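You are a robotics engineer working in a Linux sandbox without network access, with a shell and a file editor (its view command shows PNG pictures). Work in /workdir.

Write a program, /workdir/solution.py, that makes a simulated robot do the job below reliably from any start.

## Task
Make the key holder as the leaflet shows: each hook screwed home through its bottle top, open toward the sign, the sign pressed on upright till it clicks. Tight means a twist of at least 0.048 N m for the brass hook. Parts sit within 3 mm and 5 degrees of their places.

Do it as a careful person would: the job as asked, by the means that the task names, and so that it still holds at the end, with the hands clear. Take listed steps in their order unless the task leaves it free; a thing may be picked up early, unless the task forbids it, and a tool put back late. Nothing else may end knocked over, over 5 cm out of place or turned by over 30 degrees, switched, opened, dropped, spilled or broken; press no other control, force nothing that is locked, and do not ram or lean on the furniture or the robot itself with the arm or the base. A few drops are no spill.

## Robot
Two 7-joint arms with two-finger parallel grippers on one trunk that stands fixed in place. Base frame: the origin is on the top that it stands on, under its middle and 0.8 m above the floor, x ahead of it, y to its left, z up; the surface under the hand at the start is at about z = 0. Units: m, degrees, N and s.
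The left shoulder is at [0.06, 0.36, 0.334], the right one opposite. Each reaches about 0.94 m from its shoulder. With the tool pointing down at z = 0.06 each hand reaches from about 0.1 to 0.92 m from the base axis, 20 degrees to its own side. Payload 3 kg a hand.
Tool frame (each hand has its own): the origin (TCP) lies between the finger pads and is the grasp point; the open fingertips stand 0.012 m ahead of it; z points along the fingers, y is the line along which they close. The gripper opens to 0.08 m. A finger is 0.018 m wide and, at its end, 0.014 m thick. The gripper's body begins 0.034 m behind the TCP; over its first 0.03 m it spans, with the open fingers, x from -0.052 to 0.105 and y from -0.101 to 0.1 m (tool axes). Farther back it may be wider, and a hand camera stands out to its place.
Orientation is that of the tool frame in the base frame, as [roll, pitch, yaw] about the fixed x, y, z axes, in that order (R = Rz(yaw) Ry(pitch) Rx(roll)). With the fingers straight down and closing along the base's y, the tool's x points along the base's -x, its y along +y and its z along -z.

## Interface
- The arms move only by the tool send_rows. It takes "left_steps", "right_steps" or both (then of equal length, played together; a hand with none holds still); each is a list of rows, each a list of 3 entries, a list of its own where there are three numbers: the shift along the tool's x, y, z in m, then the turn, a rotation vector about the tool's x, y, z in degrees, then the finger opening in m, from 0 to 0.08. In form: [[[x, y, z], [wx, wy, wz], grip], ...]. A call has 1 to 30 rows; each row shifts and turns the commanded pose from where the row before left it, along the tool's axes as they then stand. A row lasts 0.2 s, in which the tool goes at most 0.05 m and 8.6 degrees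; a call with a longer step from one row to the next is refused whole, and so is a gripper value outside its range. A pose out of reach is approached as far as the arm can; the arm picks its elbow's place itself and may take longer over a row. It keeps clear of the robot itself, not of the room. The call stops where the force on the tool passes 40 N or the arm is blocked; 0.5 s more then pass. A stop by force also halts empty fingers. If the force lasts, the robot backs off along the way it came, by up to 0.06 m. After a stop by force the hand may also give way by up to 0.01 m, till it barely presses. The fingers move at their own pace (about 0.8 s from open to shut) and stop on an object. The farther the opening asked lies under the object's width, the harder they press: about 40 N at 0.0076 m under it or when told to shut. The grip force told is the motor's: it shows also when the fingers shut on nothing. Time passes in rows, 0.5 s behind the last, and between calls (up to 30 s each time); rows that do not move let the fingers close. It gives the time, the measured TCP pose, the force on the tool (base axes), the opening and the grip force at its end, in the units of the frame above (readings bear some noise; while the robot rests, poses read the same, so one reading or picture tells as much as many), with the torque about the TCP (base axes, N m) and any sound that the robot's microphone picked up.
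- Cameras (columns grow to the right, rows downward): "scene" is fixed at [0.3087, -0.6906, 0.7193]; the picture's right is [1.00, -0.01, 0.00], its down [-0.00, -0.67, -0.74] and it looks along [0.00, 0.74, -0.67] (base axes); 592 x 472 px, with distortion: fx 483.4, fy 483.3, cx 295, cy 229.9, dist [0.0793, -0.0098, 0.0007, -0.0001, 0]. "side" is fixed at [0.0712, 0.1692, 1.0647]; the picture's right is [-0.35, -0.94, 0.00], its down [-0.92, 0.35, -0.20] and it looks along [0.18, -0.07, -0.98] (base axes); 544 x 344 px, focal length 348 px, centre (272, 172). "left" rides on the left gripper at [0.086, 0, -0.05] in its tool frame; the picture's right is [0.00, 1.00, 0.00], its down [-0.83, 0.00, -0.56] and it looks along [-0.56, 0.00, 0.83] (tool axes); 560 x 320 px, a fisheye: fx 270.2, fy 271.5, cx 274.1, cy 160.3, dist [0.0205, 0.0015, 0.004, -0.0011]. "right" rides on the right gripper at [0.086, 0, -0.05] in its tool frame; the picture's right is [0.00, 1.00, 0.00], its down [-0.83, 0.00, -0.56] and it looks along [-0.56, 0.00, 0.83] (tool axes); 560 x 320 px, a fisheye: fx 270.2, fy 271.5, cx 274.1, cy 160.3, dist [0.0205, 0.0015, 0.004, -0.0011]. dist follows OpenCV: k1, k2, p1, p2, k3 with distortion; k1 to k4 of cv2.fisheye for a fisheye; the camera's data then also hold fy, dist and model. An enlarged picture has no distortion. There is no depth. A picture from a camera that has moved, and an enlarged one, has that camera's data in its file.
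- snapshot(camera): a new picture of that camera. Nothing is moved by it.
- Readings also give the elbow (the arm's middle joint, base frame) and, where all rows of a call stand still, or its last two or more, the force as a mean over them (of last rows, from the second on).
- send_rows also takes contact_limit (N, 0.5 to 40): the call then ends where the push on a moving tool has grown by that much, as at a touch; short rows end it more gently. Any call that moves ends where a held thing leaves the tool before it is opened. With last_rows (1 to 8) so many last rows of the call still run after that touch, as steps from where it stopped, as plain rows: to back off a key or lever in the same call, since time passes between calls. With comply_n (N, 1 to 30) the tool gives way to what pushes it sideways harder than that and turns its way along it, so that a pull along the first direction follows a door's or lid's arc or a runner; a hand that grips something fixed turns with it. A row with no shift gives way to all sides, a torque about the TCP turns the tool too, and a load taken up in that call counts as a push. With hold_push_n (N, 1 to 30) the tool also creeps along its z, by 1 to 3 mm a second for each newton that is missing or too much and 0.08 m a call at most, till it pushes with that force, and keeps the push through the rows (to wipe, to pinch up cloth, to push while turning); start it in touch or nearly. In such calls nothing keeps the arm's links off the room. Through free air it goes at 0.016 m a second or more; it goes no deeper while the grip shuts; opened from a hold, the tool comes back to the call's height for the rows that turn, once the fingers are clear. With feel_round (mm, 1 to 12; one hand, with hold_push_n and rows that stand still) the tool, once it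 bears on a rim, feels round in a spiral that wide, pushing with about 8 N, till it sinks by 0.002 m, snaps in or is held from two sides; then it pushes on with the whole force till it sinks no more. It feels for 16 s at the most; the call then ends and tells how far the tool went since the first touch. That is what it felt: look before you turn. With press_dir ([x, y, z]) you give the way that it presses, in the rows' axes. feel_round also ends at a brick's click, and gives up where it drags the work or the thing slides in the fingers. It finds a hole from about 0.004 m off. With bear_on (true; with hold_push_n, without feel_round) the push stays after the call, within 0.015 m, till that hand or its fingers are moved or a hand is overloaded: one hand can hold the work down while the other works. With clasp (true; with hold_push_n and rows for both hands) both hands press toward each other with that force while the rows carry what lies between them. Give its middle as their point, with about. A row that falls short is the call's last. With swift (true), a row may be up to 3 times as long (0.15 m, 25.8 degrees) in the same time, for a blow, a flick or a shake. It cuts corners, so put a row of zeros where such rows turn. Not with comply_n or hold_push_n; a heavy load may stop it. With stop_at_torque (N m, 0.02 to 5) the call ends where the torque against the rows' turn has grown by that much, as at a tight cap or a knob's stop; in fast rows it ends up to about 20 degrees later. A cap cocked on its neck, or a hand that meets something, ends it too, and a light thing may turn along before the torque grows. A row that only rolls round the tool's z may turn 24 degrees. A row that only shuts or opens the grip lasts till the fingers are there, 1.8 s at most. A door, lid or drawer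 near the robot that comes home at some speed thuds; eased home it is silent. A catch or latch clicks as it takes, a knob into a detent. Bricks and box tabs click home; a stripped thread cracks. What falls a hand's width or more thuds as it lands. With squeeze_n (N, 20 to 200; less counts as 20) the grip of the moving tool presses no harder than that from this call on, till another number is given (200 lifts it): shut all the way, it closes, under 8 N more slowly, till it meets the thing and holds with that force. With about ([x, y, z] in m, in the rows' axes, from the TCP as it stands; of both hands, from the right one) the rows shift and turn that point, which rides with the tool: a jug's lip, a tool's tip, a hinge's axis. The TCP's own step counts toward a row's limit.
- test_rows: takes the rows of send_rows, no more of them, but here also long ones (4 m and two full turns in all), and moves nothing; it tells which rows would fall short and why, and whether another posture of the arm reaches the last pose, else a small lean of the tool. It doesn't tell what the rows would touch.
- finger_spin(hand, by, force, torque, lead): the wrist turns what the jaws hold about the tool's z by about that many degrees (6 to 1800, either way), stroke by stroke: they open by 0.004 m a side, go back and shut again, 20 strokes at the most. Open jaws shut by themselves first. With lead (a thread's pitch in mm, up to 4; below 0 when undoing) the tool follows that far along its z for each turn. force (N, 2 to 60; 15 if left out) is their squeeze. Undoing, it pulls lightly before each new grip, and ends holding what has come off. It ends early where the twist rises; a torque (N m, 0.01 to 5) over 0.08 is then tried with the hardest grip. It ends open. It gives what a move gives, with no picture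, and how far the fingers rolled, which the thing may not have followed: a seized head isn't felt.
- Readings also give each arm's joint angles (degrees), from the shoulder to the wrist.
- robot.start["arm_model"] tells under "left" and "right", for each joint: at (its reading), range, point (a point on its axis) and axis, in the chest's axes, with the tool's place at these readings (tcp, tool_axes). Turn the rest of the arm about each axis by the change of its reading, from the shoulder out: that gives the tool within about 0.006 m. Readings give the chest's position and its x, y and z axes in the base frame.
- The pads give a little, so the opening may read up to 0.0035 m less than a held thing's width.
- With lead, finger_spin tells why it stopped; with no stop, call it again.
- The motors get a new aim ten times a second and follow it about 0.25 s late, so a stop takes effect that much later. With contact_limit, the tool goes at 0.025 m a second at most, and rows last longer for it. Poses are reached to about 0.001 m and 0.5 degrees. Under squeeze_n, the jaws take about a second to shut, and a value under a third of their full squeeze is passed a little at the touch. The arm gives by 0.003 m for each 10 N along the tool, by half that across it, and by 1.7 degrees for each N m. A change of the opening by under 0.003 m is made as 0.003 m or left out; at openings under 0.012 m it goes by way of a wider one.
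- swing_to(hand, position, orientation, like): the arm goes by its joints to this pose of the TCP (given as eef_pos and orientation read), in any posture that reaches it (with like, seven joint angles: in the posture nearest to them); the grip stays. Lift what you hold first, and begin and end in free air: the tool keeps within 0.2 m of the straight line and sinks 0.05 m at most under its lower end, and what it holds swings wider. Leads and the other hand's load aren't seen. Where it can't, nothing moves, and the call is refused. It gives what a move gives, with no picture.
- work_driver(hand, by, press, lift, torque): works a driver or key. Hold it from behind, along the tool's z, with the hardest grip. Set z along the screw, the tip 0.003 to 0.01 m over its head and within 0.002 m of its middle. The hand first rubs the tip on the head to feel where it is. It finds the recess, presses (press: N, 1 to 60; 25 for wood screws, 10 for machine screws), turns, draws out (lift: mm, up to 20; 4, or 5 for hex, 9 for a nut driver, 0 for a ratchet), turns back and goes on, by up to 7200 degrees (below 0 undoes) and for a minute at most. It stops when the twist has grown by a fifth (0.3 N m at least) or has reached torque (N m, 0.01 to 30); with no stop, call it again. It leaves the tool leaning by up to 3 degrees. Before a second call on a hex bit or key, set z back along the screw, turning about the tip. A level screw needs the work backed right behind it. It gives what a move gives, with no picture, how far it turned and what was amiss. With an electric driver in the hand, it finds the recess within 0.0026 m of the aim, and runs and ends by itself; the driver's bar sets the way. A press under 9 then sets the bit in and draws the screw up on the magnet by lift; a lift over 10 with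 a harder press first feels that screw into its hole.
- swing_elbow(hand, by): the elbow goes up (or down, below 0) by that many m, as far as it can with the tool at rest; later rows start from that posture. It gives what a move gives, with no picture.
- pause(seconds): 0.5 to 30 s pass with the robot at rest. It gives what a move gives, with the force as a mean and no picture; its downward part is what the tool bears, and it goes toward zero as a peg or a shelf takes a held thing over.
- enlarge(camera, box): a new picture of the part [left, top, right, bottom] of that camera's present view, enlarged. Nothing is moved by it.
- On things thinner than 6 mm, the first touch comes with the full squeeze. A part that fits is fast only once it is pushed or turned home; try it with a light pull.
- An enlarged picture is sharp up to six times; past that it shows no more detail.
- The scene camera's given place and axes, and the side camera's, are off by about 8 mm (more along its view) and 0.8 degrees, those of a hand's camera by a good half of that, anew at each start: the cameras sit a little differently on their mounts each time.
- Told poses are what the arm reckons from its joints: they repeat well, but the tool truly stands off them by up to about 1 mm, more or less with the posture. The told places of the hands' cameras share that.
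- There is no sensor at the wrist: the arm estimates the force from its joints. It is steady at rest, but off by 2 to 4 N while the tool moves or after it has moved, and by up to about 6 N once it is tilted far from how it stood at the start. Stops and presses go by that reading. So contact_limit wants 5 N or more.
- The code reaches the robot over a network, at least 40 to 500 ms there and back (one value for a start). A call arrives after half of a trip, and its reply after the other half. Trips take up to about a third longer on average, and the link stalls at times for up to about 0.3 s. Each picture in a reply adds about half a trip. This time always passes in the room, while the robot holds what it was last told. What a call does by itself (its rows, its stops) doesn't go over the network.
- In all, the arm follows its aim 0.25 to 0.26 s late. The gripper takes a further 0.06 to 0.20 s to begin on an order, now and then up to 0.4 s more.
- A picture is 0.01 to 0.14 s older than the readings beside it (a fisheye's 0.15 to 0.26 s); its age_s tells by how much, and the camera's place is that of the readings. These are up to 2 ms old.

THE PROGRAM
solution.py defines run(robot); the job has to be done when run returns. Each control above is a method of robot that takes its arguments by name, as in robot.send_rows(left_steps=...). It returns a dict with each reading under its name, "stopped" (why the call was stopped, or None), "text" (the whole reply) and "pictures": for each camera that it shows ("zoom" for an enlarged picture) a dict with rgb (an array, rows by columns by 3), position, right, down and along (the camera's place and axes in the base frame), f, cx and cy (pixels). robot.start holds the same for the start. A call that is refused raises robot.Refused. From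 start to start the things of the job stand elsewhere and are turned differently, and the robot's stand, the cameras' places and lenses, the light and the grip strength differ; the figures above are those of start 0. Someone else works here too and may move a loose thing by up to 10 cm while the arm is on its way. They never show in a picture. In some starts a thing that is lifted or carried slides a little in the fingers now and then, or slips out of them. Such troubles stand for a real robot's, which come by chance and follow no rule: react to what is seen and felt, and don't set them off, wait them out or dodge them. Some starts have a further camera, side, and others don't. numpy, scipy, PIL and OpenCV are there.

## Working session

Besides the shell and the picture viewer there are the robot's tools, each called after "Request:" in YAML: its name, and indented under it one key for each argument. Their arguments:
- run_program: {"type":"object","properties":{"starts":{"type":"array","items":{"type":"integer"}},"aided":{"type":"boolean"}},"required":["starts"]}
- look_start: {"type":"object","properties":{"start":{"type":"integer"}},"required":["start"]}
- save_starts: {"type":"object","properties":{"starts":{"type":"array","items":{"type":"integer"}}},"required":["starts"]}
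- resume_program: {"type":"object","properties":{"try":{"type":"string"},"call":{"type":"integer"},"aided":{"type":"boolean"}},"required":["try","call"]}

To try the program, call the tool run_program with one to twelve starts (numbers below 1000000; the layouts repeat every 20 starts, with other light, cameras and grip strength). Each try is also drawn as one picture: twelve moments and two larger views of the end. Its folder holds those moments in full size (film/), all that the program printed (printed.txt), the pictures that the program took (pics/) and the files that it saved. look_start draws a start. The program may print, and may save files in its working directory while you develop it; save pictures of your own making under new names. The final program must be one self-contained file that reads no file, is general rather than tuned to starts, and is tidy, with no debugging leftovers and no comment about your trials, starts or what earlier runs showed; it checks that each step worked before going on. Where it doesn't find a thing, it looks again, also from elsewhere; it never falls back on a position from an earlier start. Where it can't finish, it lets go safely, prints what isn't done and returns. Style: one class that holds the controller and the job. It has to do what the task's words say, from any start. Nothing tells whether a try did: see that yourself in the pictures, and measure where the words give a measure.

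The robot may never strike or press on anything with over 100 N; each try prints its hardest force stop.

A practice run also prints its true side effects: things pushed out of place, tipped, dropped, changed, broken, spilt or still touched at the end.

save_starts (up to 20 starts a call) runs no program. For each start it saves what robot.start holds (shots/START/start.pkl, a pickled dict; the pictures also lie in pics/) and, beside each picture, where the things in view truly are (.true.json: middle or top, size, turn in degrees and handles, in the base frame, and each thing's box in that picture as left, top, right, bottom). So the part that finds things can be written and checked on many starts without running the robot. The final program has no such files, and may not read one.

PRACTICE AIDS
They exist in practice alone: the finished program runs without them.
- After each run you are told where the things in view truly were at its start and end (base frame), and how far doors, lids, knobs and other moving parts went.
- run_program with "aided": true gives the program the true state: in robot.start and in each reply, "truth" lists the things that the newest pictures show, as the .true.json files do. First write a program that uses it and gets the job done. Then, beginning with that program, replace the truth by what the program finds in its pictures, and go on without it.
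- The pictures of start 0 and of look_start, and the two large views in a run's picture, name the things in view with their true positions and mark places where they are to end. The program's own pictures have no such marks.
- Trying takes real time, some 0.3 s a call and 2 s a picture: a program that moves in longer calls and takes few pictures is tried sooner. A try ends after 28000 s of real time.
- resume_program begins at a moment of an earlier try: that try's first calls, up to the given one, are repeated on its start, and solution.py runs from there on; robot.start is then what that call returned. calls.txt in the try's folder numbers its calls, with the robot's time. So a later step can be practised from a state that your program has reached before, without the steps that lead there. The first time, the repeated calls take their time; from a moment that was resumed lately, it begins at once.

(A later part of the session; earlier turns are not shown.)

```bash
cd /workdir && sed -n 860,1260p solution.py
```

```text
            sizes = stride * chance.uniform(0.2, 1, (3000, 1))
            moves[:, :3, :3] = Rotation.from_rotvec(3 * sizes * chance.normal(size=(3000, 3)), degrees=True).as_matrix()
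            moves[:, :3, 3] = middle - moves[:, :3, :3] @ middle + sizes * MM * chance.normal(size=(3000, 3))
            poses = np.vstack([best, best[chance.integers(len(best), size=3000)] @ moves])
        return poses[0], scores.max()

    def lying_hooks(self, name, picture):
        """Poses of a flat hook, turned every way, for each place round the board at which a picture shows brass."""
        frame = self.plaque @ self.pose((0, 0, 0.025))
        lines, scale = self.brass_lines(name, picture, frame[:3, 3])
        lines = cv2.GaussianBlur(lines, (0, 0), 1.5 * scale)
        view, cells = self.plan_view({**picture, 'rgb': lines}, frame, (0.42, 0.8), 2 * MM)
        view[~self.in_view(picture, cells) | (view < cv2.dilate(view, np.ones((3, 3))))] = 0
        places = cells.reshape(-1, 3)[np.argsort(-view.ravel())[:400]]
        turns = np.array([self.pose(turn=heading * UP) @ self.pose(turn=(side, 0, 0))
                          for heading in range(0, 360, 10) for side in (90, -90)])
        poses = np.tile(turns, (len(places), 1, 1))
        poses[:, :3, 3] = np.repeat(places, len(turns), 0) - poses[:, :3, :3] @ WIRE[-4]
        return poses

    # ---- Finding the work ----

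    def seat(self, colour):
        return self.plaque @ self.pose((SEAT_X, (2 - list(TOPS).index(colour)) * SEAT_PITCH, SEAT_FLOOR))

    def sign_place(self):
        return self.plaque @ self.pose((SIGN_X, 0, PLAQUE[5]), -90 * UP)

    def place_of(self, name):
        return self.seat(name) if name in TOPS else self.sign_place()

    def loose(self):
        return [name for name in (*TOPS, 'sign') if name not in self.done]

    @staticmethod
    def title(name):
        return name + ' top' if name in TOPS else name

    def spot_plaque(self, picture):
        """The frame of the plaque, if a picture shows all of it."""
        step = 2 * MM
        view, cells = self.plan_view(picture, self.pose((0.4, 0, PLAQUE[5])), (0.7, 1.4), step)
        teal = cv2.morphologyEx((self.likeness(view, TEAL) > 0.5).astype(np.uint8), cv2.MORPH_OPEN, np.ones((5, 5)))
        for blob in cv2.findContours(teal, cv2.RETR_EXTERNAL, cv2.CHAIN_APPROX_SIMPLE)[0]:
            (column, row), sides, angle = cv2.minAreaRect(blob)
            if np.allclose(np.sort(sides) * step, (2 * PLAQUE[1], 2 * PLAQUE[3]), atol=0.02):
                heading = (angle + 90 * (sides[0] > sides[1]) + 90) % 180 - 90
                return self.pose(cells[0, 0] * (1, 1, 0) + (column * step, row * step, 0), heading * UP)
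        return None

    def overview(self, hand, point):
        """A picture straight down from high over a point of the table."""
        self.use(hand)
        self.travel(self.viewpoint(hand, np.r_[point, 0.0], 0.42, 180, 34), 0.08)
        return self.photo()

    def survey(self):
        """Finds the plaque, trues up both hand cameras on it and notes where the parts lie."""
        for hand in SIDE:
            self.hand = hand
            self.move(self.raised(self.aim[hand], max(0.0, PARK_HEIGHT - self.aim[hand][2, 3])))
            self.park()
        for point in ((0.33, 0.12), (0.33, -0.05), (0.33, 0.3), (0.45, 0.0)):
            picture = self.overview('left', point)
            self.plaque = self.spot_plaque(picture)
            if self.plaque is not None:
                break
        else:
            raise RuntimeError('the plaque is nowhere in sight')
        self.parts = {colour + ' hook': self.rack_place(colour) for colour in TOPS}
        self.calibrate(picture)
        self.calibrate(self.overview('right', self.carry(self.plaque, (0.03, -0.15, 0))[:2]))
        self.parts.update({colour + ' hook': self.rack_place(colour) for colour in TOPS})
        return True

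    def calibrate(self, overview):
        """Finds how the hand's camera truly sits from views of the pilot holes, then reads its overview."""
        hand, side, pictures = self.hand, SIDE[self.hand], []
        for along, heading, lean in ((-0.03, 180, 30), (-0.07, 180, 0), (-0.03, 180 - 80 * side, 0),
                                     (-0.01, 180 - 160 * side, 0)):
            target = self.carry(self.plaque, (SEAT_X, along * side, SEAT_FLOOR))
            self.travel(self.viewpoint(hand, target, 0.23, self.heading_of(self.plaque) + heading, lean))
            pictures.append(self.photo())
        holes = np.array([self.between(self.plaque, self.seat(colour))[:3, 3] for colour in TOPS])
        plaque, change = self.plaque, np.zeros(10)

        def trued(change):
            error = self.pose(change[:3] * MM, change[3:6])
            return ([{**picture, 'eye': self.told_camera(picture) @ error} for picture in pictures], error,
                    plaque @ self.pose(change[6:9] * MM, change[9] * UP))

        def misses(change):
            views, _, frame = trued(change)
            return np.concatenate([self.project(views[view], self.carry(frame, hole)) - pixel
                                   for view, hole, pixel in seen] + [0.2 * change / (5, 5, 5, 1, 1, 1, 9, 9, 0.7, 3)])

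        for leeway in (0.013, 0.004):
            views, _, frame = trued(change)
            seen = [(view, hole, self.find_hole(views[view], point, PILOT_RADIUS, leeway, TEAL))
                    for view in range(len(views)) for hole, point in zip(holes, self.carry(frame, holes))
                    if self.in_view(views[view], point)]
            seen = [sighting for sighting in seen if sighting[2] is not None]
            change = least_squares(misses, change, loss='soft_l1', f_scale=0.4).x
        if len(seen) < 9 or np.median(np.abs(misses(change))) > 0.5:
            raise RuntimeError("the plaque's seats don't show")
        _, self.mount_error[hand], self.plaque = trued(change)
        self.notice({**overview, 'eye': self.told_camera(overview) @ self.mount_error[hand]}, self.loose())

    def resting(self, name, point, heading=0.0):
        """The pose in which a part whose middle is over a point most likely lies."""
        x, y, _ = self.carry(np.linalg.inv(self.plaque), point)
        over = np.array([x - np.clip(x, *BOARD[:2]), y - np.clip(y, *BOARD[2:4]), 0.0])
        beyond = np.linalg.norm(over)
        if 0 < beyond < 0.013 and name in TOPS:
            middle = self.pose((x, y, 0.012), 30 * np.cross(UP, over / beyond))
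            return self.plaque @ middle @ self.pose((0, 0, -TOP_HEIGHT / 2))
        on_plaque = abs(x) < PLAQUE[1] and abs(y) < PLAQUE[3]
        height = PLAQUE[5] if on_plaque else BOARD[5] if beyond < 0.005 else 0.0
        return self.plaque @ self.pose((x, y, height), (heading - self.heading_of(self.plaque)) * UP)

    def spot_top(self, view, cells, colour, step):
        """How well a plan view shows a round patch of a top's colour that stands out all round, and at which cell."""
        patch = cv2.filter2D(view.astype(np.float32), -1, self.disc(round(0.012 / step)))
        tinted = cv2.filter2D(self.likeness(view, TOPS[colour]), -1, self.disc(round(0.013 / step)))
        inside, smooth = self.contrast({'rgb': patch}), cv2.GaussianBlur(self.contrast({'rgb': view}), (0, 0), 1)
        steps = [np.linalg.norm(np.roll(smooth, np.round(shift[:2]).astype(int), (0, 1)) - inside, axis=2)
                 for shift in self.ring(0.025 / step, count=16)]
        score = tinted * self.likeness(patch, TOPS[colour]) * np.tanh(np.sort(steps, 0)[1:5].mean(0) / 25)
        return score.max(), cells.reshape(-1, 3)[score.argmax()], 0.0

    def spot_sign(self, view, cells, step):
        """How well a plan view shows a white bar with a dark word or two peg holes, at which cell and heading."""
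        lab, side = self.contrast({'rgb': view}), max(view.shape) + 40
        brightest = np.percentile(lab[..., 0], 99)
        best = (0.0, None, 0.0)
        for heading in range(0, 180, 6):
            turn = cv2.getRotationMatrix2D((view.shape[1] / 2, view.shape[0] / 2), heading, 1)
            turn[:, 2] += (side - np.array(view.shape[1::-1])) / 2
            turned = cv2.warpAffine(lab, turn, (side, side))

            def patch(x, y, length, width):
                mean = cv2.blur(turned, (round(length / step), round(width / step)))
                return np.roll(mean, (-round(y / step), -round(x / step)), (0, 1))

            ends = np.array([patch(x, 0, 0.03, 0.018) for x in (-0.04, 0.04)])
            around = np.array([patch(0, y, 0.1, 0.01) for y in (-0.03, 0.03)]
                              + [patch(x, 0, 0.01, 0.022) for x in (-0.075, 0.075)])
            light, word = ends[..., 0].min(0), patch(0, 0, 0.038, 0.018)[..., 0]
            holes = np.max([patch(x, 0, 0.006, 0.006)[..., 0] for x in (-PEG_Y, PEG_Y)], 0)
            marks = np.maximum(light - word, np.minimum(light, word) - holes)
            score = (np.clip(2.5 * light / brightest - 1, 0, 1)
                     * np.clip(2 - np.hypot(ends[..., 1], ends[..., 2]).max(0) / 12, 0, 1)
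                     * np.tanh(np.linalg.norm(around - ends.mean(0), axis=3).min(0) / 10)
                     * np.tanh(marks / 8) * np.clip(5 * word / (light + 1) - 1.7, 0, 1))
            if score.max() > best[0]:
                row, column = np.unravel_index(score.argmax(), score.shape)
                shift = np.r_[cv2.invertAffineTransform(turn) @ (column, row, 1) * step, 0]
                best = (score.max(), cells[0, 0] + self.plaque[:3, :3] @ shift, heading + self.heading_of(self.plaque))
        return best

    def notice(self, picture, names):
        """Notes where a wide picture shows some parts. Returns the names of those that it shows."""
        step, height, shown = 2 * MM, 0.018, []
        view, cells = self.plan_view(picture, self.plaque @ self.pose((WATCHED_X, 0, height)), WATCHED, step)
        eye = picture['eye'][:3, 3]
        view[(np.linalg.norm(cells - eye, axis=2) > 2.4 * eye[2]) | ~self.in_view(picture, cells)] = 0
        for name in names:
            score, point, heading = (self.spot_top(view, cells, name, step) if name in TOPS
                                     else self.spot_sign(view, cells, step))
            known = self.parts.get(name)
            # A faint likeness is enough to find a lost part, but doesn't outweigh where one is known to be.
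            if score < (0.42 if known is None else 0.6):
                continue
            face = self.resting(name, point)[2, 3] + (0.008 if name in TOPS else SIGN[5])
            pose = self.resting(name, eye + (point - eye) * (eye[2] - face) / (eye[2] - point[2]), heading)
            doubt = 0.01 + 0.006 * np.linalg.norm((point - eye)[:2]) / eye[2]
            if known is None or (np.linalg.norm((pose - known)[:2, 3]) > doubt and self.in_view(picture, known[:3, 3])):
                self.parts[name] = pose
            if np.linalg.norm((pose - self.parts[name])[:2, 3]) <= doubt:
                shown.append(name)
        return shown

    def overviews(self):
        """Wide pictures from several places, one by one; after a vain look they begin at another one."""
        side = SIDE[self.hand or 'left']
        places = np.array([(0.03, 0.1), (0.03, 0.3), (0.12, 0.0), (0.03, -0.1), (0.03, -0.3), (-0.03, 0.0)])
        for x, y in np.roll(places, -len(self.vain_views), 0):
            hand = 'left' if (y or 1) * side > 0 else 'right'
            yield self.overview(hand, self.carry(self.plaque, (x, y * side, 0))[:2])

    def search(self, name):
        self.parts.pop(name, None)
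        if not any(name in self.notice(picture, self.loose()) for picture in self.overviews()):
            raise RuntimeError(f'the {self.title(name)} is nowhere in sight')

    def near_seat(self, colour, pose):
        return np.linalg.norm((pose - self.seat(colour))[:2, 3]) < 0.012

    def measure(self, name):
        """Looks closely at a part from where the hand is. Tells whether its pose is now known well."""
        before = self.parts[name]
        wide = self.photo()
        self.notice(wide, [other for other in self.loose() if other in TOPS])
        # A sighting farther off stands only if the part doesn't show where it was.
        guess = self.parts[name] if np.linalg.norm((self.parts[name] - before)[:2, 3]) < 0.025 else before
        if name in TOPS:
            picture = self.photo(self.carry(guess, self.ring(0.03, TOP_HEIGHT / 2, 8)))
            pose = self.fit_top(picture, name, guess, 0.012, 42, (20, 20, 5, 30, 30, 0.01), self.near_seat(name, guess))
        else:
            level = self.pose(guess[:3, 3] * (1, 1, 0), self.heading_of(guess) * UP)
            guesses = [guess] + [level @ self.pose(height * UP, (*tilt, 0)) for height, *tilt in SIGN_LIES]
            face = self.fit_sign(wide, guesses, (5, 5, 3, 15, 5, 5))
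            pose = self.fit_sign(wide, guesses, (5, 5, 8, 8, 4, 5), back=True) if face is None else face
            self.face_down = face is None and pose is not None
        if pose is not None:
            self.parts[name] = pose
        return pose is not None

    # ---- Picking up and putting down ----

    def top_holds(self, pose, leans, fine):
        """The ways to hold a top: the tool's pose, the cost, and its lean to the top if it can be seated held so."""
        axis, middle, holds = pose[:3, 2], self.carry(pose, TOP_HEIGHT / 2 * UP), []
        rises = (0, 0.0012, 0.0024) if fine and self.tilt_of(pose) > 8 else (0,)
        for lean, heading in self.combinations(leans, range(0, 360, 5 if fine else 15)):
            ahead, aside = self.pose(turn=heading * UP)[:3, :2].T
            across = -np.degrees(np.arctan2(axis @ aside, axis[2]))
            for roll in {int(np.clip(across, -most, most) / 3) * 3 for most in ((0, 6, 9, 12) if fine else (0, 9))}:
                tool = self.pose(turn=roll * ahead) @ self.downward((0, 0, 0), heading, lean)
                x, y, z = axis @ tool[:3, :3]
                skew, slant = abs(np.degrees(np.arcsin(y))), np.degrees(np.arctan2(x, -z))
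                steep = max(0.0, abs(slant) / 45 - 1)
                height = TOP_GRIP - TOP_HEIGHT / 2 - 0.002 * steep - 0.0045 * np.clip((skew - 5) / 10, 0, 1)
                tool[:3, 3] = middle + height * tool[:3, :3] @ (x, 0, z) / np.hypot(x, z)
                awkward = max(slant, -2 * slant) / 45 + skew / 12
                kind = round(slant / 5) * 5 if skew < 5 and -4 < slant < 34 else None
                holds += [(self.raised(self.backed(tool, 0.008 * steep), rise), awkward + rise / 0.0015, kind)
                          for rise in rises]
        return holds

    def sign_holds(self, pose, leans, fine):
        """The ways to hold the sign: the tool's pose, the cost, and which end it holds if it can be mounted held so.

        Face down, it is best held with a lean, so that it can be held out to the other hand.
        """
        rolls = (0, 8, -8, 16, -16) if self.tilt_of(pose) > 8 else (0,)
        ends = [(SEAT_PITCH / 2, 180), (-SEAT_PITCH / 2, 0), (0, 0), (0, 180)]
        ends += self.combinations((-0.048, -0.02, 0.02, 0.048), (0, 180)).tolist() if fine else []
        holds = []
        for along, heading in ends:
            for lean, roll, rise in self.combinations(leans, rolls, (0, 0.002, 0.004)):
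                tool = pose @ self.downward((along, 0, SIGN_GRIP + rise + abs(lean) * 0.04 * MM), heading, lean)
                awkward = abs(lean - 30) / 12 - 20 * abs(along) if self.face_down else max(lean, -2 * lean) / 45
                mounts = abs(along) == SEAT_PITCH / 2 and lean == roll == 0 and not self.face_down
                holds.append((tool @ self.pose(turn=(roll, 0, 0)), awkward + abs(roll) / 16 + rise / 0.004,
                              (heading, rise) if mounts else None))
        return holds

    def approaches(self, tool, points, obstacles, upright=False):
        """For each hand that can come to a pose: the cost, the hand and the poses of its last stretch."""
        poses = [self.raised(tool, rise) if upright else self.backed(tool, rise) for rise in (0.055, 0.025, 0.0)]
        strains = {hand: max(self.strain(hand, pose) for pose in poses) for hand in SIDE}
        if min(strains.values()) == np.inf:
            return []
        room = min(self.room(pose, points, obstacles) for pose in poses)
        if room < 1.2 * MM:
            return []
        cost = max(0.0, 1 - room / 0.005) * 2 + self.tilt_of(tool) / 60
        return [(cost + strain, hand, poses) for hand, strain in strains.items() if strain < np.inf]

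    def settings(self, name, in_hand, place):
        """The ways to bring a part, held so, to a place; a top may lie there turned any way."""
        obstacles, points = self.obstacles(but=name), self.body(GAP)
        tool = self.pose(-place[:3, 3]) @ place @ np.linalg.inv(in_hand)
        return [way for heading in (range(0, 360, 15) if name in TOPS else (0,))
                for way in self.approaches(self.pose(place[:3, 3], heading * UP) @ tool, points, obstacles, True)]

    def grasps(self, name, pose, leans=LEANS, fine=False):
        """The ways to pick up a part: cost, hand, poses, and whether it can go straight to its place from there."""
        obstacles, points = self.obstacles(but=name), self.body(GAP)
        place, onward, ways = self.raised(self.place_of(name), 0.003 * (name in TOPS)), {None: []}, []
        setbacks = self.setbacks(place)
        for tool, awkward, kind in (self.top_holds if name in TOPS else self.sign_holds)(pose, leans, fine):
            blocked = sum(np.linalg.norm((tool - other)[:2, 3]) < 0.012 and abs(tool[:3, 1] @ other[:3, 1]) > 0.95
                          for other in self.blocked_grasps)
            for cost, hand, poses in self.approaches(tool, points, obstacles) if blocked < 3 else []:
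                if kind not in onward:
                    onward[kind] = self.settings(name, self.between(tool, pose), place)
                rest = min([way[0] for way in onward[kind] if way[1] == hand] + [2.5])
                ways.append((cost + awkward + 3 * blocked + setbacks[hand] + rest + self.effort(hand, poses[0]),
                             hand, poses, rest < 2.5))
        return ways

    def effort(self, hand, tool):
        turn = abs(self.wrist(hand, tool)[1] - self.wrist(hand, self.aim[hand])[1])
        return turn / 900 + 0.3 * (not self.close(self.aim[hand], tool, 0.015, 20))

    def faces_camera(self, name):
        pose = self.parts[name]
        toward = (self.aim[self.hand] @ self.mount[self.hand] - pose)[:3, 3]
        return toward @ pose[:3, 2] > 0.5 * np.linalg.norm(toward)

    def come_to(self, name):
        """Brings a hand over a part and looks till it is sure of it. Returns the grasp; None if it is in its place."""
        exact = False
        for detours in range(8):
            if name not in self.parts:
                self.search(name)
            way = self.first_in_reach(self.grasps(name, self.parts[name]))
            if way is None and exact:
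                way = self.first_in_reach(self.grasps(name, self.parts[name], FINE_LEANS, fine=True))
            if way is None:
                exact = self.slide_free(name) if exact else self.measure_from_above(name)
            elif exact and self.close(self.aim[self.hand], way[2][0], 0.015, 20):
                return way
            elif exact and detours > 3:
                self.travel(way[2][0], 0.06)
                return way
            else:
                self.travel(way[2][0], 0.06)
                if self.faces_camera(name):
                    exact = self.measure(name)
                if not exact:
                    exact = self.measure_from_above(name)
            if exact and self.in_place(name):
                return None
        raise RuntimeError(f"the {self.title(name)} doesn't show clearly")

    def take(self, name, above, near, grasp):
        self.opening[self.hand] = GAP
        self.move(above, 0.02)
        self.settle_at(near)
        if self.feel_to(grasp, 0.004, enough=0.0015) > 0.003:
            self.blocked_grasps.append(grasp)
            self.move(above, 0.02)
            raise RuntimeError(f'the fingers met something at the {self.title(name)}')
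        self.set_opening(0.0, squeeze_n=25 if name in TOPS else 40)
        if not 0.026 < self.width() < 0.034:
            self.set_opening(GAP)
            self.move(above, 0.02)
            raise RuntimeError(f'the fingers missed the {self.title(name)}')
        self.held = (name, self.between(self.measured(self.hand), self.parts[name]), self.width())

    def pick_up(self, name, above, near, grasp):
        self.take(name, above, near, grasp)
        self.move(self.raised(near, 0.004), 0.015)

    def slides(self, name, start, obstacles):
        """The cost and the shift of each slide that takes a part, lying flat, to where it can be picked up."""
        solid, ways = np.array(self.shape(name)[0][0][:4]), []
        core = (self.ring(TOP_RADIUS - 0.003, 0.006, 16) if name in TOPS
                else self.filled((*(solid - 0.003 * np.sign(solid)), 0.006, 0.006), 0.01))
        for shift in np.vstack([self.ring(length, count=24) for length in (0.015, 0.03, 0.05, 0.07, 0.1, 0.13)]):
            end = self.pose(shift) @ start
            astray = np.abs(self.between(self.plaque, end)[:2, 3] - (WATCHED_X, 0)) > WATCHED / 2 - 0.03
            if astray.any() or any(abs(self.resting(name, point)[2, 3] - start[2, 3]) > MM
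                                   for point in end[:3, 3] + self.ring(0.012, count=4)):
                continue
            room = min(self.room(self.pose(shift * share) @ start, core, obstacles) for share in np.linspace(0.2, 1, 5))
            if room > MM:
                onward = min([way[0] for way in self.grasps(name, end, (0, 30))] + [np.inf])
                ways.append((onward + 20 * np.linalg.norm(shift) + max(0.0, 2 - room / 0.002), shift))
        return sorted([way for way in ways if way[0] < np.inf], key=lambda way: way[0])

    def presses(self, point, shut, obstacles):
        """The best ways to set the lowest edge of the shut fingers down at or near a point: cost, hand and poses."""
        ways = []
        for aside in np.vstack([np.zeros(3), self.ring(0.005, count=4)]):
            for lean, heading in self.combinations((-30, -15, 0, 15, 30, 38, 46), range(0, 360, 15)):
                tool = self.downward(point + aside, heading, lean) @ self.pose((0.009 * np.sign(lean), 0, -FINGERTIP))
                ways += [(cost + 60 * np.linalg.norm(aside) + abs(lean) / 20, hand, poses)
                         for cost, hand, poses in self.approaches(tool, shut, obstacles, True)]
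        return sorted(ways, key=lambda way: way[0])[:150]

    def slide_free(self, name):
        """Slides a part that the fingers can't get round to a place where they can. Tells if it was then measured."""
        lying, obstacles, shut = self.parts[name], self.obstacles(but=name), self.body(0.0)
        floor = min((0.0, BOARD[5], PLAQUE[5]), key=lambda height: abs(height - lying[2, 3]))
        flat = self.pose((*lying[:2, 3], floor), self.heading_of(lying) * UP)
        slides, ways = self.slides(name, flat, obstacles), []
        for cost, hand, poses in self.presses(self.carry(flat, self.shape(name)[0][0][5] * UP), shut, obstacles):
            for onward, shift in slides:
                slid = [self.pose(shift * share) @ poses[-1] for share in (0.5, 1)]
                slid.append(self.backed(slid[-1], 0.055))
                strain = max(self.strain(hand, pose) for pose in slid)
                if strain < 0.7 and all(self.room(pose, shut, obstacles) > 0.002 for pose in slid):
                    ways.append((cost + onward + 2 * strain, hand, poses + slid, shift))
                    break
        way = self.first_in_reach(ways)
        if way is None:
            raise RuntimeError(f'no hand can get at the {self.title(name)}')
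        _, hand, (above, _, touch, *_), shift = way
        self.travel(above, 0.0)
        self.settle_at(self.raised(touch, 0.012))
        self.feel_to(self.raised(touch, -0.004), 0.0015, enough=0.005)
        if self.measured(hand)[2, 3] > touch[2, 3] - 0.003:
            self.move(self.pose(shift) @ self.aim[hand], 0.004, hold_push_n=6, press_dir=(-touch[2, :3]).tolist(),
                      contact_limit=15)
            self.aim[hand] = self.measured(hand)
            self.parts[name] = self.pose((self.aim[hand] - touch)[:3, 3] * (1, 1, 0)) @ flat
        self.move(self.backed(self.aim[hand], 0.055), 0.02)
```

```bash
cd /workdir && sed -n 1260,1620p solution.py
```

```text
        self.move(self.backed(self.aim[hand], 0.055), 0.02)
        return self.measure_from_above(name)

    def measure_from_above(self, name):
        """Looks closely at a part with the camera well over it, each time from a side not tried lately.

        Tells whether it shows; if it doesn't, and wasn't seen elsewhere, its place is forgotten.
        """
        before = self.parts[name]
        obstacles, points = self.obstacles(), self.body(0.08)
        sides = self.combinations((0, 0.05), range(0, 360, 30), (0, 17, 34, 55))
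        views = [(hand, self.viewpoint(hand, before[:3, 3], 0.17 + far, heading, lean), abs(lean - 30) / 40 + 25 * far)
                 for hand in SIDE for far, heading, lean in sides]
        way = self.first_in_reach([(cost + self.strain(hand, tool) + self.effort(hand, tool)
                                    + sum(self.close(tool, other, 0.1, 45) for other in self.vain_views), hand, [tool])
                                   for hand, tool, cost in views if self.room(tool, points, obstacles) > 0.016])
        if way is not None:
            self.travel(way[2][0], 0.08)
            if self.measure(name):
                return True
            self.vain_views.append(way[2][0])
        if np.linalg.norm((self.parts[name] - before)[:2, 3]) < 0.008:
            del self.parts[name]
        return False

    def in_place(self, name):
        pose, place = self.parts[name], self.place_of(name)
        off = self.between(place, pose)
        if name in TOPS:
            return np.linalg.norm(off[:2, 3]) < 0.006 and abs(off[2, 3]) < 0.003 and self.tilt_of(pose) < 3.5
        return np.linalg.norm(off[:2, 3]) < 0.005 and abs(off[2, 3]) < 0.003 and np.linalg.norm(self.turn_of(off)) < 3

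    def let_go(self, pose):
        """Opens the fingers round a part that now rests in a pose, and draws the hand back."""
        name, self.held = self.held[0], None
        self.parts[name] = pose
        self.set_opening(GAP)
        self.move(self.backed(self.aim[self.hand], 0.055), 0.03, rest=2)

    def spare_places(self, name):
        """Free places where a part can be put down to be taken anew."""
        if name in TOPS:
            places = [self.pose((0.028, y, PLAQUE[5])) for y in (-0.15, -0.1, 0.1, 0.15)]
            places += [self.pose((x, y, BOARD[5])) for x in (-0.05, 0.05) for y in (-0.25, 0.25)]
        else:
            places = [self.pose((x, y, BOARD[5]), heading * UP) for x in (-0.02, 0.06) for y in (-0.275, 0.275)
                      for heading in range(0, 360, 30)]
        points = self.filled(self.shape(name)[0][0], 0.012)
        obstacles = self.obstacles(but=name)
        return [self.plaque @ place for place in places
                if self.room(self.raised(self.plaque @ place, 0.007), points, obstacles) > 0.006]

    def put_down(self):
        """Sets the held part down where a hand can take it well and bring it to its place."""
        name, in_hand, _ = self.held
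        now = self.aim[self.hand] @ in_hand
        bottom = self.filled(self.shape(name)[0][0][:4] + (0, 0), 1)
        leans, ways = (30,) if name == 'sign' and self.face_down else (0,), []
        for place in self.spare_places(name):
            onward = None
            for share in (0, 0.5, 1) if 8 < self.tilt_of(now) < 55 else (0,):
                askew = self.pose(turn=share * self.swing(now[:3, 2]) @ now[:3, :3])
                askew = self.raised(askew, -self.carry(askew, bottom * (0.8 if name in TOPS else 1))[:, 2].min())
                level = place if name not in TOPS else self.pose(place[:3, 3])
                for cost, hand, poses in self.settings(name, in_hand, level @ askew):
                    if hand == self.hand:
                        if onward is None:
                            onward = min([way[0] for way in self.grasps(name, place, leans)] + [9.0])
                        ways.append((cost + onward + share + np.linalg.norm((place - now)[:3, 3])
                                     + self.effort(hand, poses[0]), hand, poses, place))
        way = self.first_in_reach(ways)
        if way is None:
            raise RuntimeError(f'there is no room to put the {self.title(name)} down')
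        _, near, rest = way[2]
        self.travel(near)
        self.feel_to(self.raised(rest, -0.004), 0.003, enough=0.006)
        self.let_go(way[3])

    def bring(self, place, height):
        """Carries the held part to a height over a place. Tells whether the hand can get there."""
        name, in_hand, _ = self.held
        way = self.first_in_reach([(cost + self.effort(hand, poses[0]), hand, poses) for cost, hand, poses
                                   in self.settings(name, in_hand, place) if hand == self.hand])
        if way is not None:
            self.travel(self.raised(way[2][-1], height))
        return way is not None

    # ---- The tops ----

    def seat_top(self, colour):
        """One go at putting a top into its seat. Tells whether it is seen to sit there."""
        way = self.come_to(colour)
        if way is None:
            return True
        self.pick_up(colour, *way[2])
        if not (way[3] and self.bring(self.raised(self.seat(colour), 0.003), 0.035) and self.lower_top(colour)):
            self.put_down()
            return False
        return self.measure(colour) and self.in_place(colour)

    def lower_top(self, colour):
        """Looks at the held top over its seat and sets it in. Tells whether both showed well enough for that."""
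        guess = self.aim[self.hand] @ self.held[1]
        around = self.ring(0.022, 0.006, 8)
        picture = self.photo(np.vstack([self.carry(guess, around), self.carry(self.seat(colour), around)]))
        top = self.fit_top(picture, colour, guess, 0.008, 24, (4, 4, 3, 10, 10, 0.01))
        seat = self.fit_seat(picture, colour)
        if top is None or seat is None:
            return False
        level = self.pose(turn=-self.swing(top[:3, 2])) @ top
        level[:3, 3] = seat[:3, 3]
        goal = level @ self.between(top, picture['tool'])
        self.held = (colour, self.between(picture['tool'], top), self.held[2])
        if self.strain(self.hand, goal) == np.inf or self.room(
                self.raised(goal, 0.004), self.body(GAP), self.obstacles()) < 0.002:
            return False
        self.settle_at(self.raised(goal, 0.009))
        self.feel_to(self.raised(goal, -0.001), 0.0012, enough=0.0035)
        # Fingertips that open while they lie on the plaque can catch on the seat's rim.
        self.move(self.raised(self.aim[self.hand], 0.002))
        self.let_go(seat)
        return True

    # ---- The sign ----

    def mount_sign(self, name):
        """One go at putting the sign on its pegs and pressing it home. Tells whether it clicked."""
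        way = self.come_to(name)
        if way is not None:
            self.pick_up(name, *way[2])
            if self.face_down:
                self.turn_sign()
            if not (way[3] and self.lower_sign()):
                self.put_down()
                return False
            if not (self.measure(name) and self.in_place(name)):
                return False
        return self.press_sign()

    def second_holds(self, face, giving):
        """The cost and the pose of each way to take the sign by its face from a tool that holds it by its back."""
        holds = [(awkward, face @ hold) for hold, awkward, _ in self.sign_holds(np.eye(4), (0, 15, 30), True)]
        return [(awkward, tool) for awkward, tool in holds
                if tool[2, 2] < -0.18 and np.linalg.norm((tool - giving)[:3, 3]) > 0.045]

    def hold_out_sign(self):
        """Holds the sign, gripped by its back, with its face toward the other hand. Returns that face's pose."""
        in_hand = self.held[1] @ self.pose((0, 0, SIGN[5]), (180, 0, 0))
        obstacles, points, taker, ways = self.obstacles(), self.body(GAP, self.held), OTHER[self.hand], []
        for aside, tilt, end in self.combinations(range(-40, 41, 20), range(66, 115, 6), (0, 180)):
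            face = (self.pose(HANDING_OVER, (90 * SIDE[taker] + aside) * UP) @ self.pose(turn=(0, tilt, 0))
                    @ self.pose(turn=end * UP))
            tool = face @ np.linalg.inv(in_hand)
            if tool[2, 2] < -0.18 and self.room(tool, points, obstacles) > 0.016:
                taking = min([awkward + self.strain(taker, hold) for awkward, hold in self.second_holds(face, tool)]
                             + [np.inf])
                cost = self.strain(self.hand, tool) + taking + (abs(aside) + 2 * abs(tilt - 90)) / 60
                ways.append((cost, self.hand, [tool]))
        way = self.first_in_reach(ways)
        if way is None:
            raise RuntimeError("the hand can't hold out the sign")
        self.travel(way[2][0])
        return self.aim[self.hand] @ in_hand

    def turn_sign(self):
        """Hands the sign, picked up face down, to the other hand, which looks at it and takes it by its face.

        Both arms come from their waiting posture, so that each has a way back.
        """
        giver, taker = self.hand, OTHER[self.hand]
        self.park()
        self.use(giver)
        self.parts['sign'] = self.hold_out_sign()
        self.switch_to(taker)

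        def taking():
            obstacles, points = self.obstacles(but='sign'), self.body(GAP)
            way = self.first_in_reach([(cost + awkward, hand, poses)
                                       for awkward, tool in self.second_holds(self.parts['sign'], self.aim[giver])
                                       for cost, hand, poses in self.approaches(tool, points, obstacles)
                                       if hand == taker])
            if way is None:
                raise RuntimeError("the other hand can't take the sign")
            return way[2]

        self.travel(self.backed(taking()[0], 0.03), 0.06)
        face = self.fit_sign(self.photo(), [self.parts['sign']], (5, 3, 5, 5, 10, 3))
        if face is None:
            raise RuntimeError("the sign's face doesn't show in the other hand")
        self.parts['sign'] = face
        self.take('sign', *taking())
        self.switch_to(giver)
        self.face_down = False
        self.let_go(face)
        self.go_on_with_holder()

    def lower_sign(self):
        """Looks at the held sign and the pegs beside it, and sets it on them. Tells whether that could be done."""
        place, self.clicked = self.sign_place(), False
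        way = self.first_in_reach([way for way in self.settings('sign', self.held[1], place) if way[1] == self.hand])
        if way is None:
            return False
        for aside, height in ((0.058, 0.05), (0.07, 0.04), (0.05, 0.035)):
            self.travel(self.pose(self.plaque[:3, :3] @ (-aside, 0, height)) @ way[2][-1])
            picture = self.photo()
            sign = self.fit_sign(picture, [picture['tool'] @ self.held[1]], (5, 2, 3, 2, 10, 2))
            pegs = self.fit_pegs(self.photo(self.carry(place, self.filled((-0.052, 0.052, -0.01, 0.01, 0, 0.008), 1))))
            if sign is not None and pegs is not None:
                break
        else:
            return False
        self.held = ('sign', self.between(picture['tool'], sign), self.held[2])
        goal = pegs @ np.linalg.inv(self.held[1])
        if self.strain(self.hand, goal) == np.inf or self.room(goal, self.body(GAP), self.obstacles()) < 0.002:
            return False
        self.move(self.raised(goal, 0.04), 0.02)
        self.settle_at(self.raised(goal, 0.013))
        self.feel_to(self.raised(goal, -0.001), 0.0012, enough=0.0035)
        self.let_go(pegs)
        return True

    def press_sign(self):
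        """Presses on the sign's middle with the shut fingers. Tells whether it clicked or lay home under full force."""
        face = self.carry(self.sign_place(), (0, 0, SIGN[5] + FINGERTIP))
        obstacles, points = self.obstacles(but='sign'), self.body(0.0)
        way = self.first_in_reach([way for heading in (0, 180) for way in self.approaches(
            self.downward(face, self.heading_of(self.plaque) + heading), points, obstacles)])
        if way is None:
            return False
        above, _, touch = way[2]
        self.travel(above)
        self.set_opening(0.0, squeeze_n=40)
        self.settle_at(self.raised(touch, 0.011))
        self.feel_to(self.raised(touch, -0.003), 0.002, enough=0.006)
        for _ in range(18):
            full_force = self.reading[self.hand + '_wrist_force'][2] > 34
            if self.clicked or full_force:
                break
            self.move(self.raised(self.aim[self.hand], -MM), rest=1, contact_limit=40)
        home = full_force and (self.measured(self.hand) - touch)[2, 3] < MM
        self.move(above, 0.02, rest=1)
        return self.clicked or home

    # ---- The hooks ----

    def rack_place(self, colour):
        """The frame of a hook in the rack: at the top of its loop, with x the way that it is open."""
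        return self.plaque @ self.pose((RACK_X, (2 - list(TOPS).index(colour)) * SEAT_PITCH, HOOK_RACKED))

    def hook_place(self, colour):
        """The frame of a hook that stands in its pilot hole, not yet turned."""
        return self.raised(self.seat(colour), HOOK_SET - SEAT_FLOOR)

    def hook_grip(self, hook, turn):
        """The tool's pose with the fingers either side of the top of a hook's loop."""
        return hook @ self.downward((0, 0, -0.002), turn)

    def turning_hands(self, colour):
        """For each hand that can turn a hook in a top: the cost, the hand and the turn at which its strokes begin."""
        place = self.hook_place(colour)
        ways = []
        for hand, setback in self.setbacks(place).items():
            for turn in (0, 180):
                stroke = [self.hook_grip(place, turn - angle) for angle in range(-PAST_HOME, 200, 23)]
                ways.append((max(self.strain(hand, tool) for tool in stroke) + setback, hand, turn))
        return ways

    def measure_hook(self, name, grip):
        """Looks at an upright hook from over a grip, turned aside so that its opening shows. Tells if it is there."""
        guess, fine, coarse = self.parts[name], np.arange(-4.8, 4.9, 0.8), np.arange(-3, 3.1)
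        as_guessed = self.combinations(fine, fine, 0, 0, 0, np.add.outer((0, 180), range(-9, 10, 3)).ravel())
        any_way = self.combinations(coarse, coarse, (-2, 0, 2), 0, 0, range(0, 360, 4))
        for aside, moves in ((40, as_guessed), (65, any_way), (20, any_way)):
            self.travel(self.raised(grip, 0.035) @ self.pose(turn=aside * UP), 0.04)
            picture = self.photo(self.carry(guess, self.filled((-0.03, 0.03, -0.02, 0.02, -0.085, 0.005), 1)))
            pose = self.fit_hook(picture, guess, moves, (3, 3, 0.7, 1, 1, 180), sunk=True)
            if pose is not None:
                self.parts[name] = self.pose(pose[:3, 3], self.heading_of(pose) * UP)
                return True
        return False

    def come_to_hook(self, name, started):
        """Brings a hand that can turn it over a standing hook. Returns its grip's turn; None if no hook shows."""
        colour = name.split()[0]
        place, on = (self.hook_place(colour), 100) if started else (self.parts[name], 0)
        grips = [(cost, hand, self.hook_grip(place, turn - on), turn)
                 for cost, hand, turn in self.turning_hands(colour)]
        way = self.first_in_reach([(cost + self.strain(hand, grip), hand, [self.raised(grip, 0.035), grip], turn)
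                                   for cost, hand, grip, turn in grips])
        if way is None:
            raise RuntimeError(f'no hand can get at the {name}')
        return way[3] if self.measure_hook(name, way[2][1]) else None

    def take_hook(self, name, grip):
        """Goes from just before a grip on a hook into it and shuts the fingers."""
        self.opening[self.hand] = HOOK_GAP
        self.settle_at(self.backed(grip, 0.018))
        if self.feel_to(grip, 0.004, enough=0.0015) > 0.003:
            self.move(self.backed(grip, 0.035), 0.02)
            raise RuntimeError(f'the fingers met something at the {name}')
        self.grip_hook(name, 40)
        self.held = (name, self.between(self.measured(self.hand), self.parts[name]), self.width())

    def grip_hook(self, name, squeeze):
        self.set_opening(0.0, squeeze_n=squeeze)
        if not 0.0012 < self.width() < 0.006:
            self.set_opening(0.04)
            self.move(self.backed(self.aim[self.hand], 0.035), 0.02)
            raise RuntimeError(f'the fingers missed the {name}')

    def measure_held_hook(self, also):
        """Finds how the hook lies in the fingers, in a picture that also shows some other points. Returns that."""
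        name, in_hand, width = self.held
        guess = self.aim[self.hand] @ in_hand
        around = self.filled((-0.03, 0.03, -0.01, 0.01, -0.105, 0.0), 1)
        picture = self.photo(np.vstack([self.carry(guess, around), also]))
        moves = self.combinations(0, 0, range(-9, 4, 3), np.arange(-5, 5.1, 0.5), np.arange(-18, 18.1, 0.6), 0)
        hook = self.fit_hook(picture, picture['tool'] @ in_hand, moves, (2, 0.7, 2, 2, 6, 1.5))
        if hook is None:
            raise RuntimeError(f"the {name} doesn't show in the fingers")
        # Seen edge-on, a hook's distance shows poorly: unless it has plainly slid, its tip stands as low as before.
        tip, before = self.carry(hook, HOOK_TIP), self.carry(picture['tool'] @ in_hand, HOOK_TIP)
        shift = self.at_height(picture, self.project(picture, tip), before[2]) - tip
        in_hand = self.between(picture['tool'], self.pose(shift * (np.linalg.norm(shift) < 0.005)) @ hook)
        flat = self.pose(turn=np.degrees(np.arctan(in_hand[1, 0] / in_hand[0, 0])) * UP)
        self.held = (name, in_hand @ flat, width)
        return picture

    def gauge_hook(self, levels):
        """Notes how far the held hook stands out of the hand, now that its tip bears on one of these heights."""
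        name, in_hand, width = self.held
        tool = self.measured(self.hand)
        rise = min(np.subtract(levels, self.carry(tool @ in_hand, HOOK_TIP)[2]), key=abs)
        if abs(rise) < 0.005:
            self.held = (name, self.between(tool, self.raised(tool @ in_hand, rise)), width)

    def top_hole(self, picture, colour):
        """The point of a top's face that lies over the pilot hole, told by the near part of the seat's rim."""
        top = self.fit_top(picture, colour, self.seat(colour), 0.007, 0, (3, 3, 0.3, 1, 1, 0.01), sunk=True)
        if top is None:
            self.done.discard(colour)
            raise RuntimeError(f"the {colour} top doesn't show in its seat")
        guess = self.pose((*top[:2, 3], self.seat(colour)[2, 3]))
        rim = self.closed(self.ring(SEAT_RADIUS, PLAQUE[5] - SEAT_FLOOR))
        toward = (picture['eye'] - guess)[:2, 3]
        near = rim[rim.mean(1)[:, :2] @ toward > 0.3 * SEAT_RADIUS * np.linalg.norm(toward)]
        seat, share = self.fit(picture, guess, lambda pose: near, (1, 1, 0.05, 0.05, 0.05, 0.01), (1.3, 0.9, 0.6, 0.4))
        return self.carry(seat if share > 0.7 else top, TOP_HEIGHT * UP)

    def rack_hole(self, picture, colour):
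        mouth = self.carry(self.rack_place(colour), (RACK[5] - HOOK_RACKED) * UP)
        hole = self.find_hole(picture, mouth, PILOT_RADIUS, 0.005, WOOD)
        if hole is None:
            raise RuntimeError("the rack's hole doesn't show")
        return self.at_height(picture, hole, mouth[2])

    def dip_hook(self, goal):
        """Lowers the held hook till the hand is at a goal. Tells whether it went in so far, and came to bear there.

        The arm gives, so it is sent well past the goal for the touch to be felt. A tip that catches beside the hole
        under a top is tried a little to each side without leaving the top.
```

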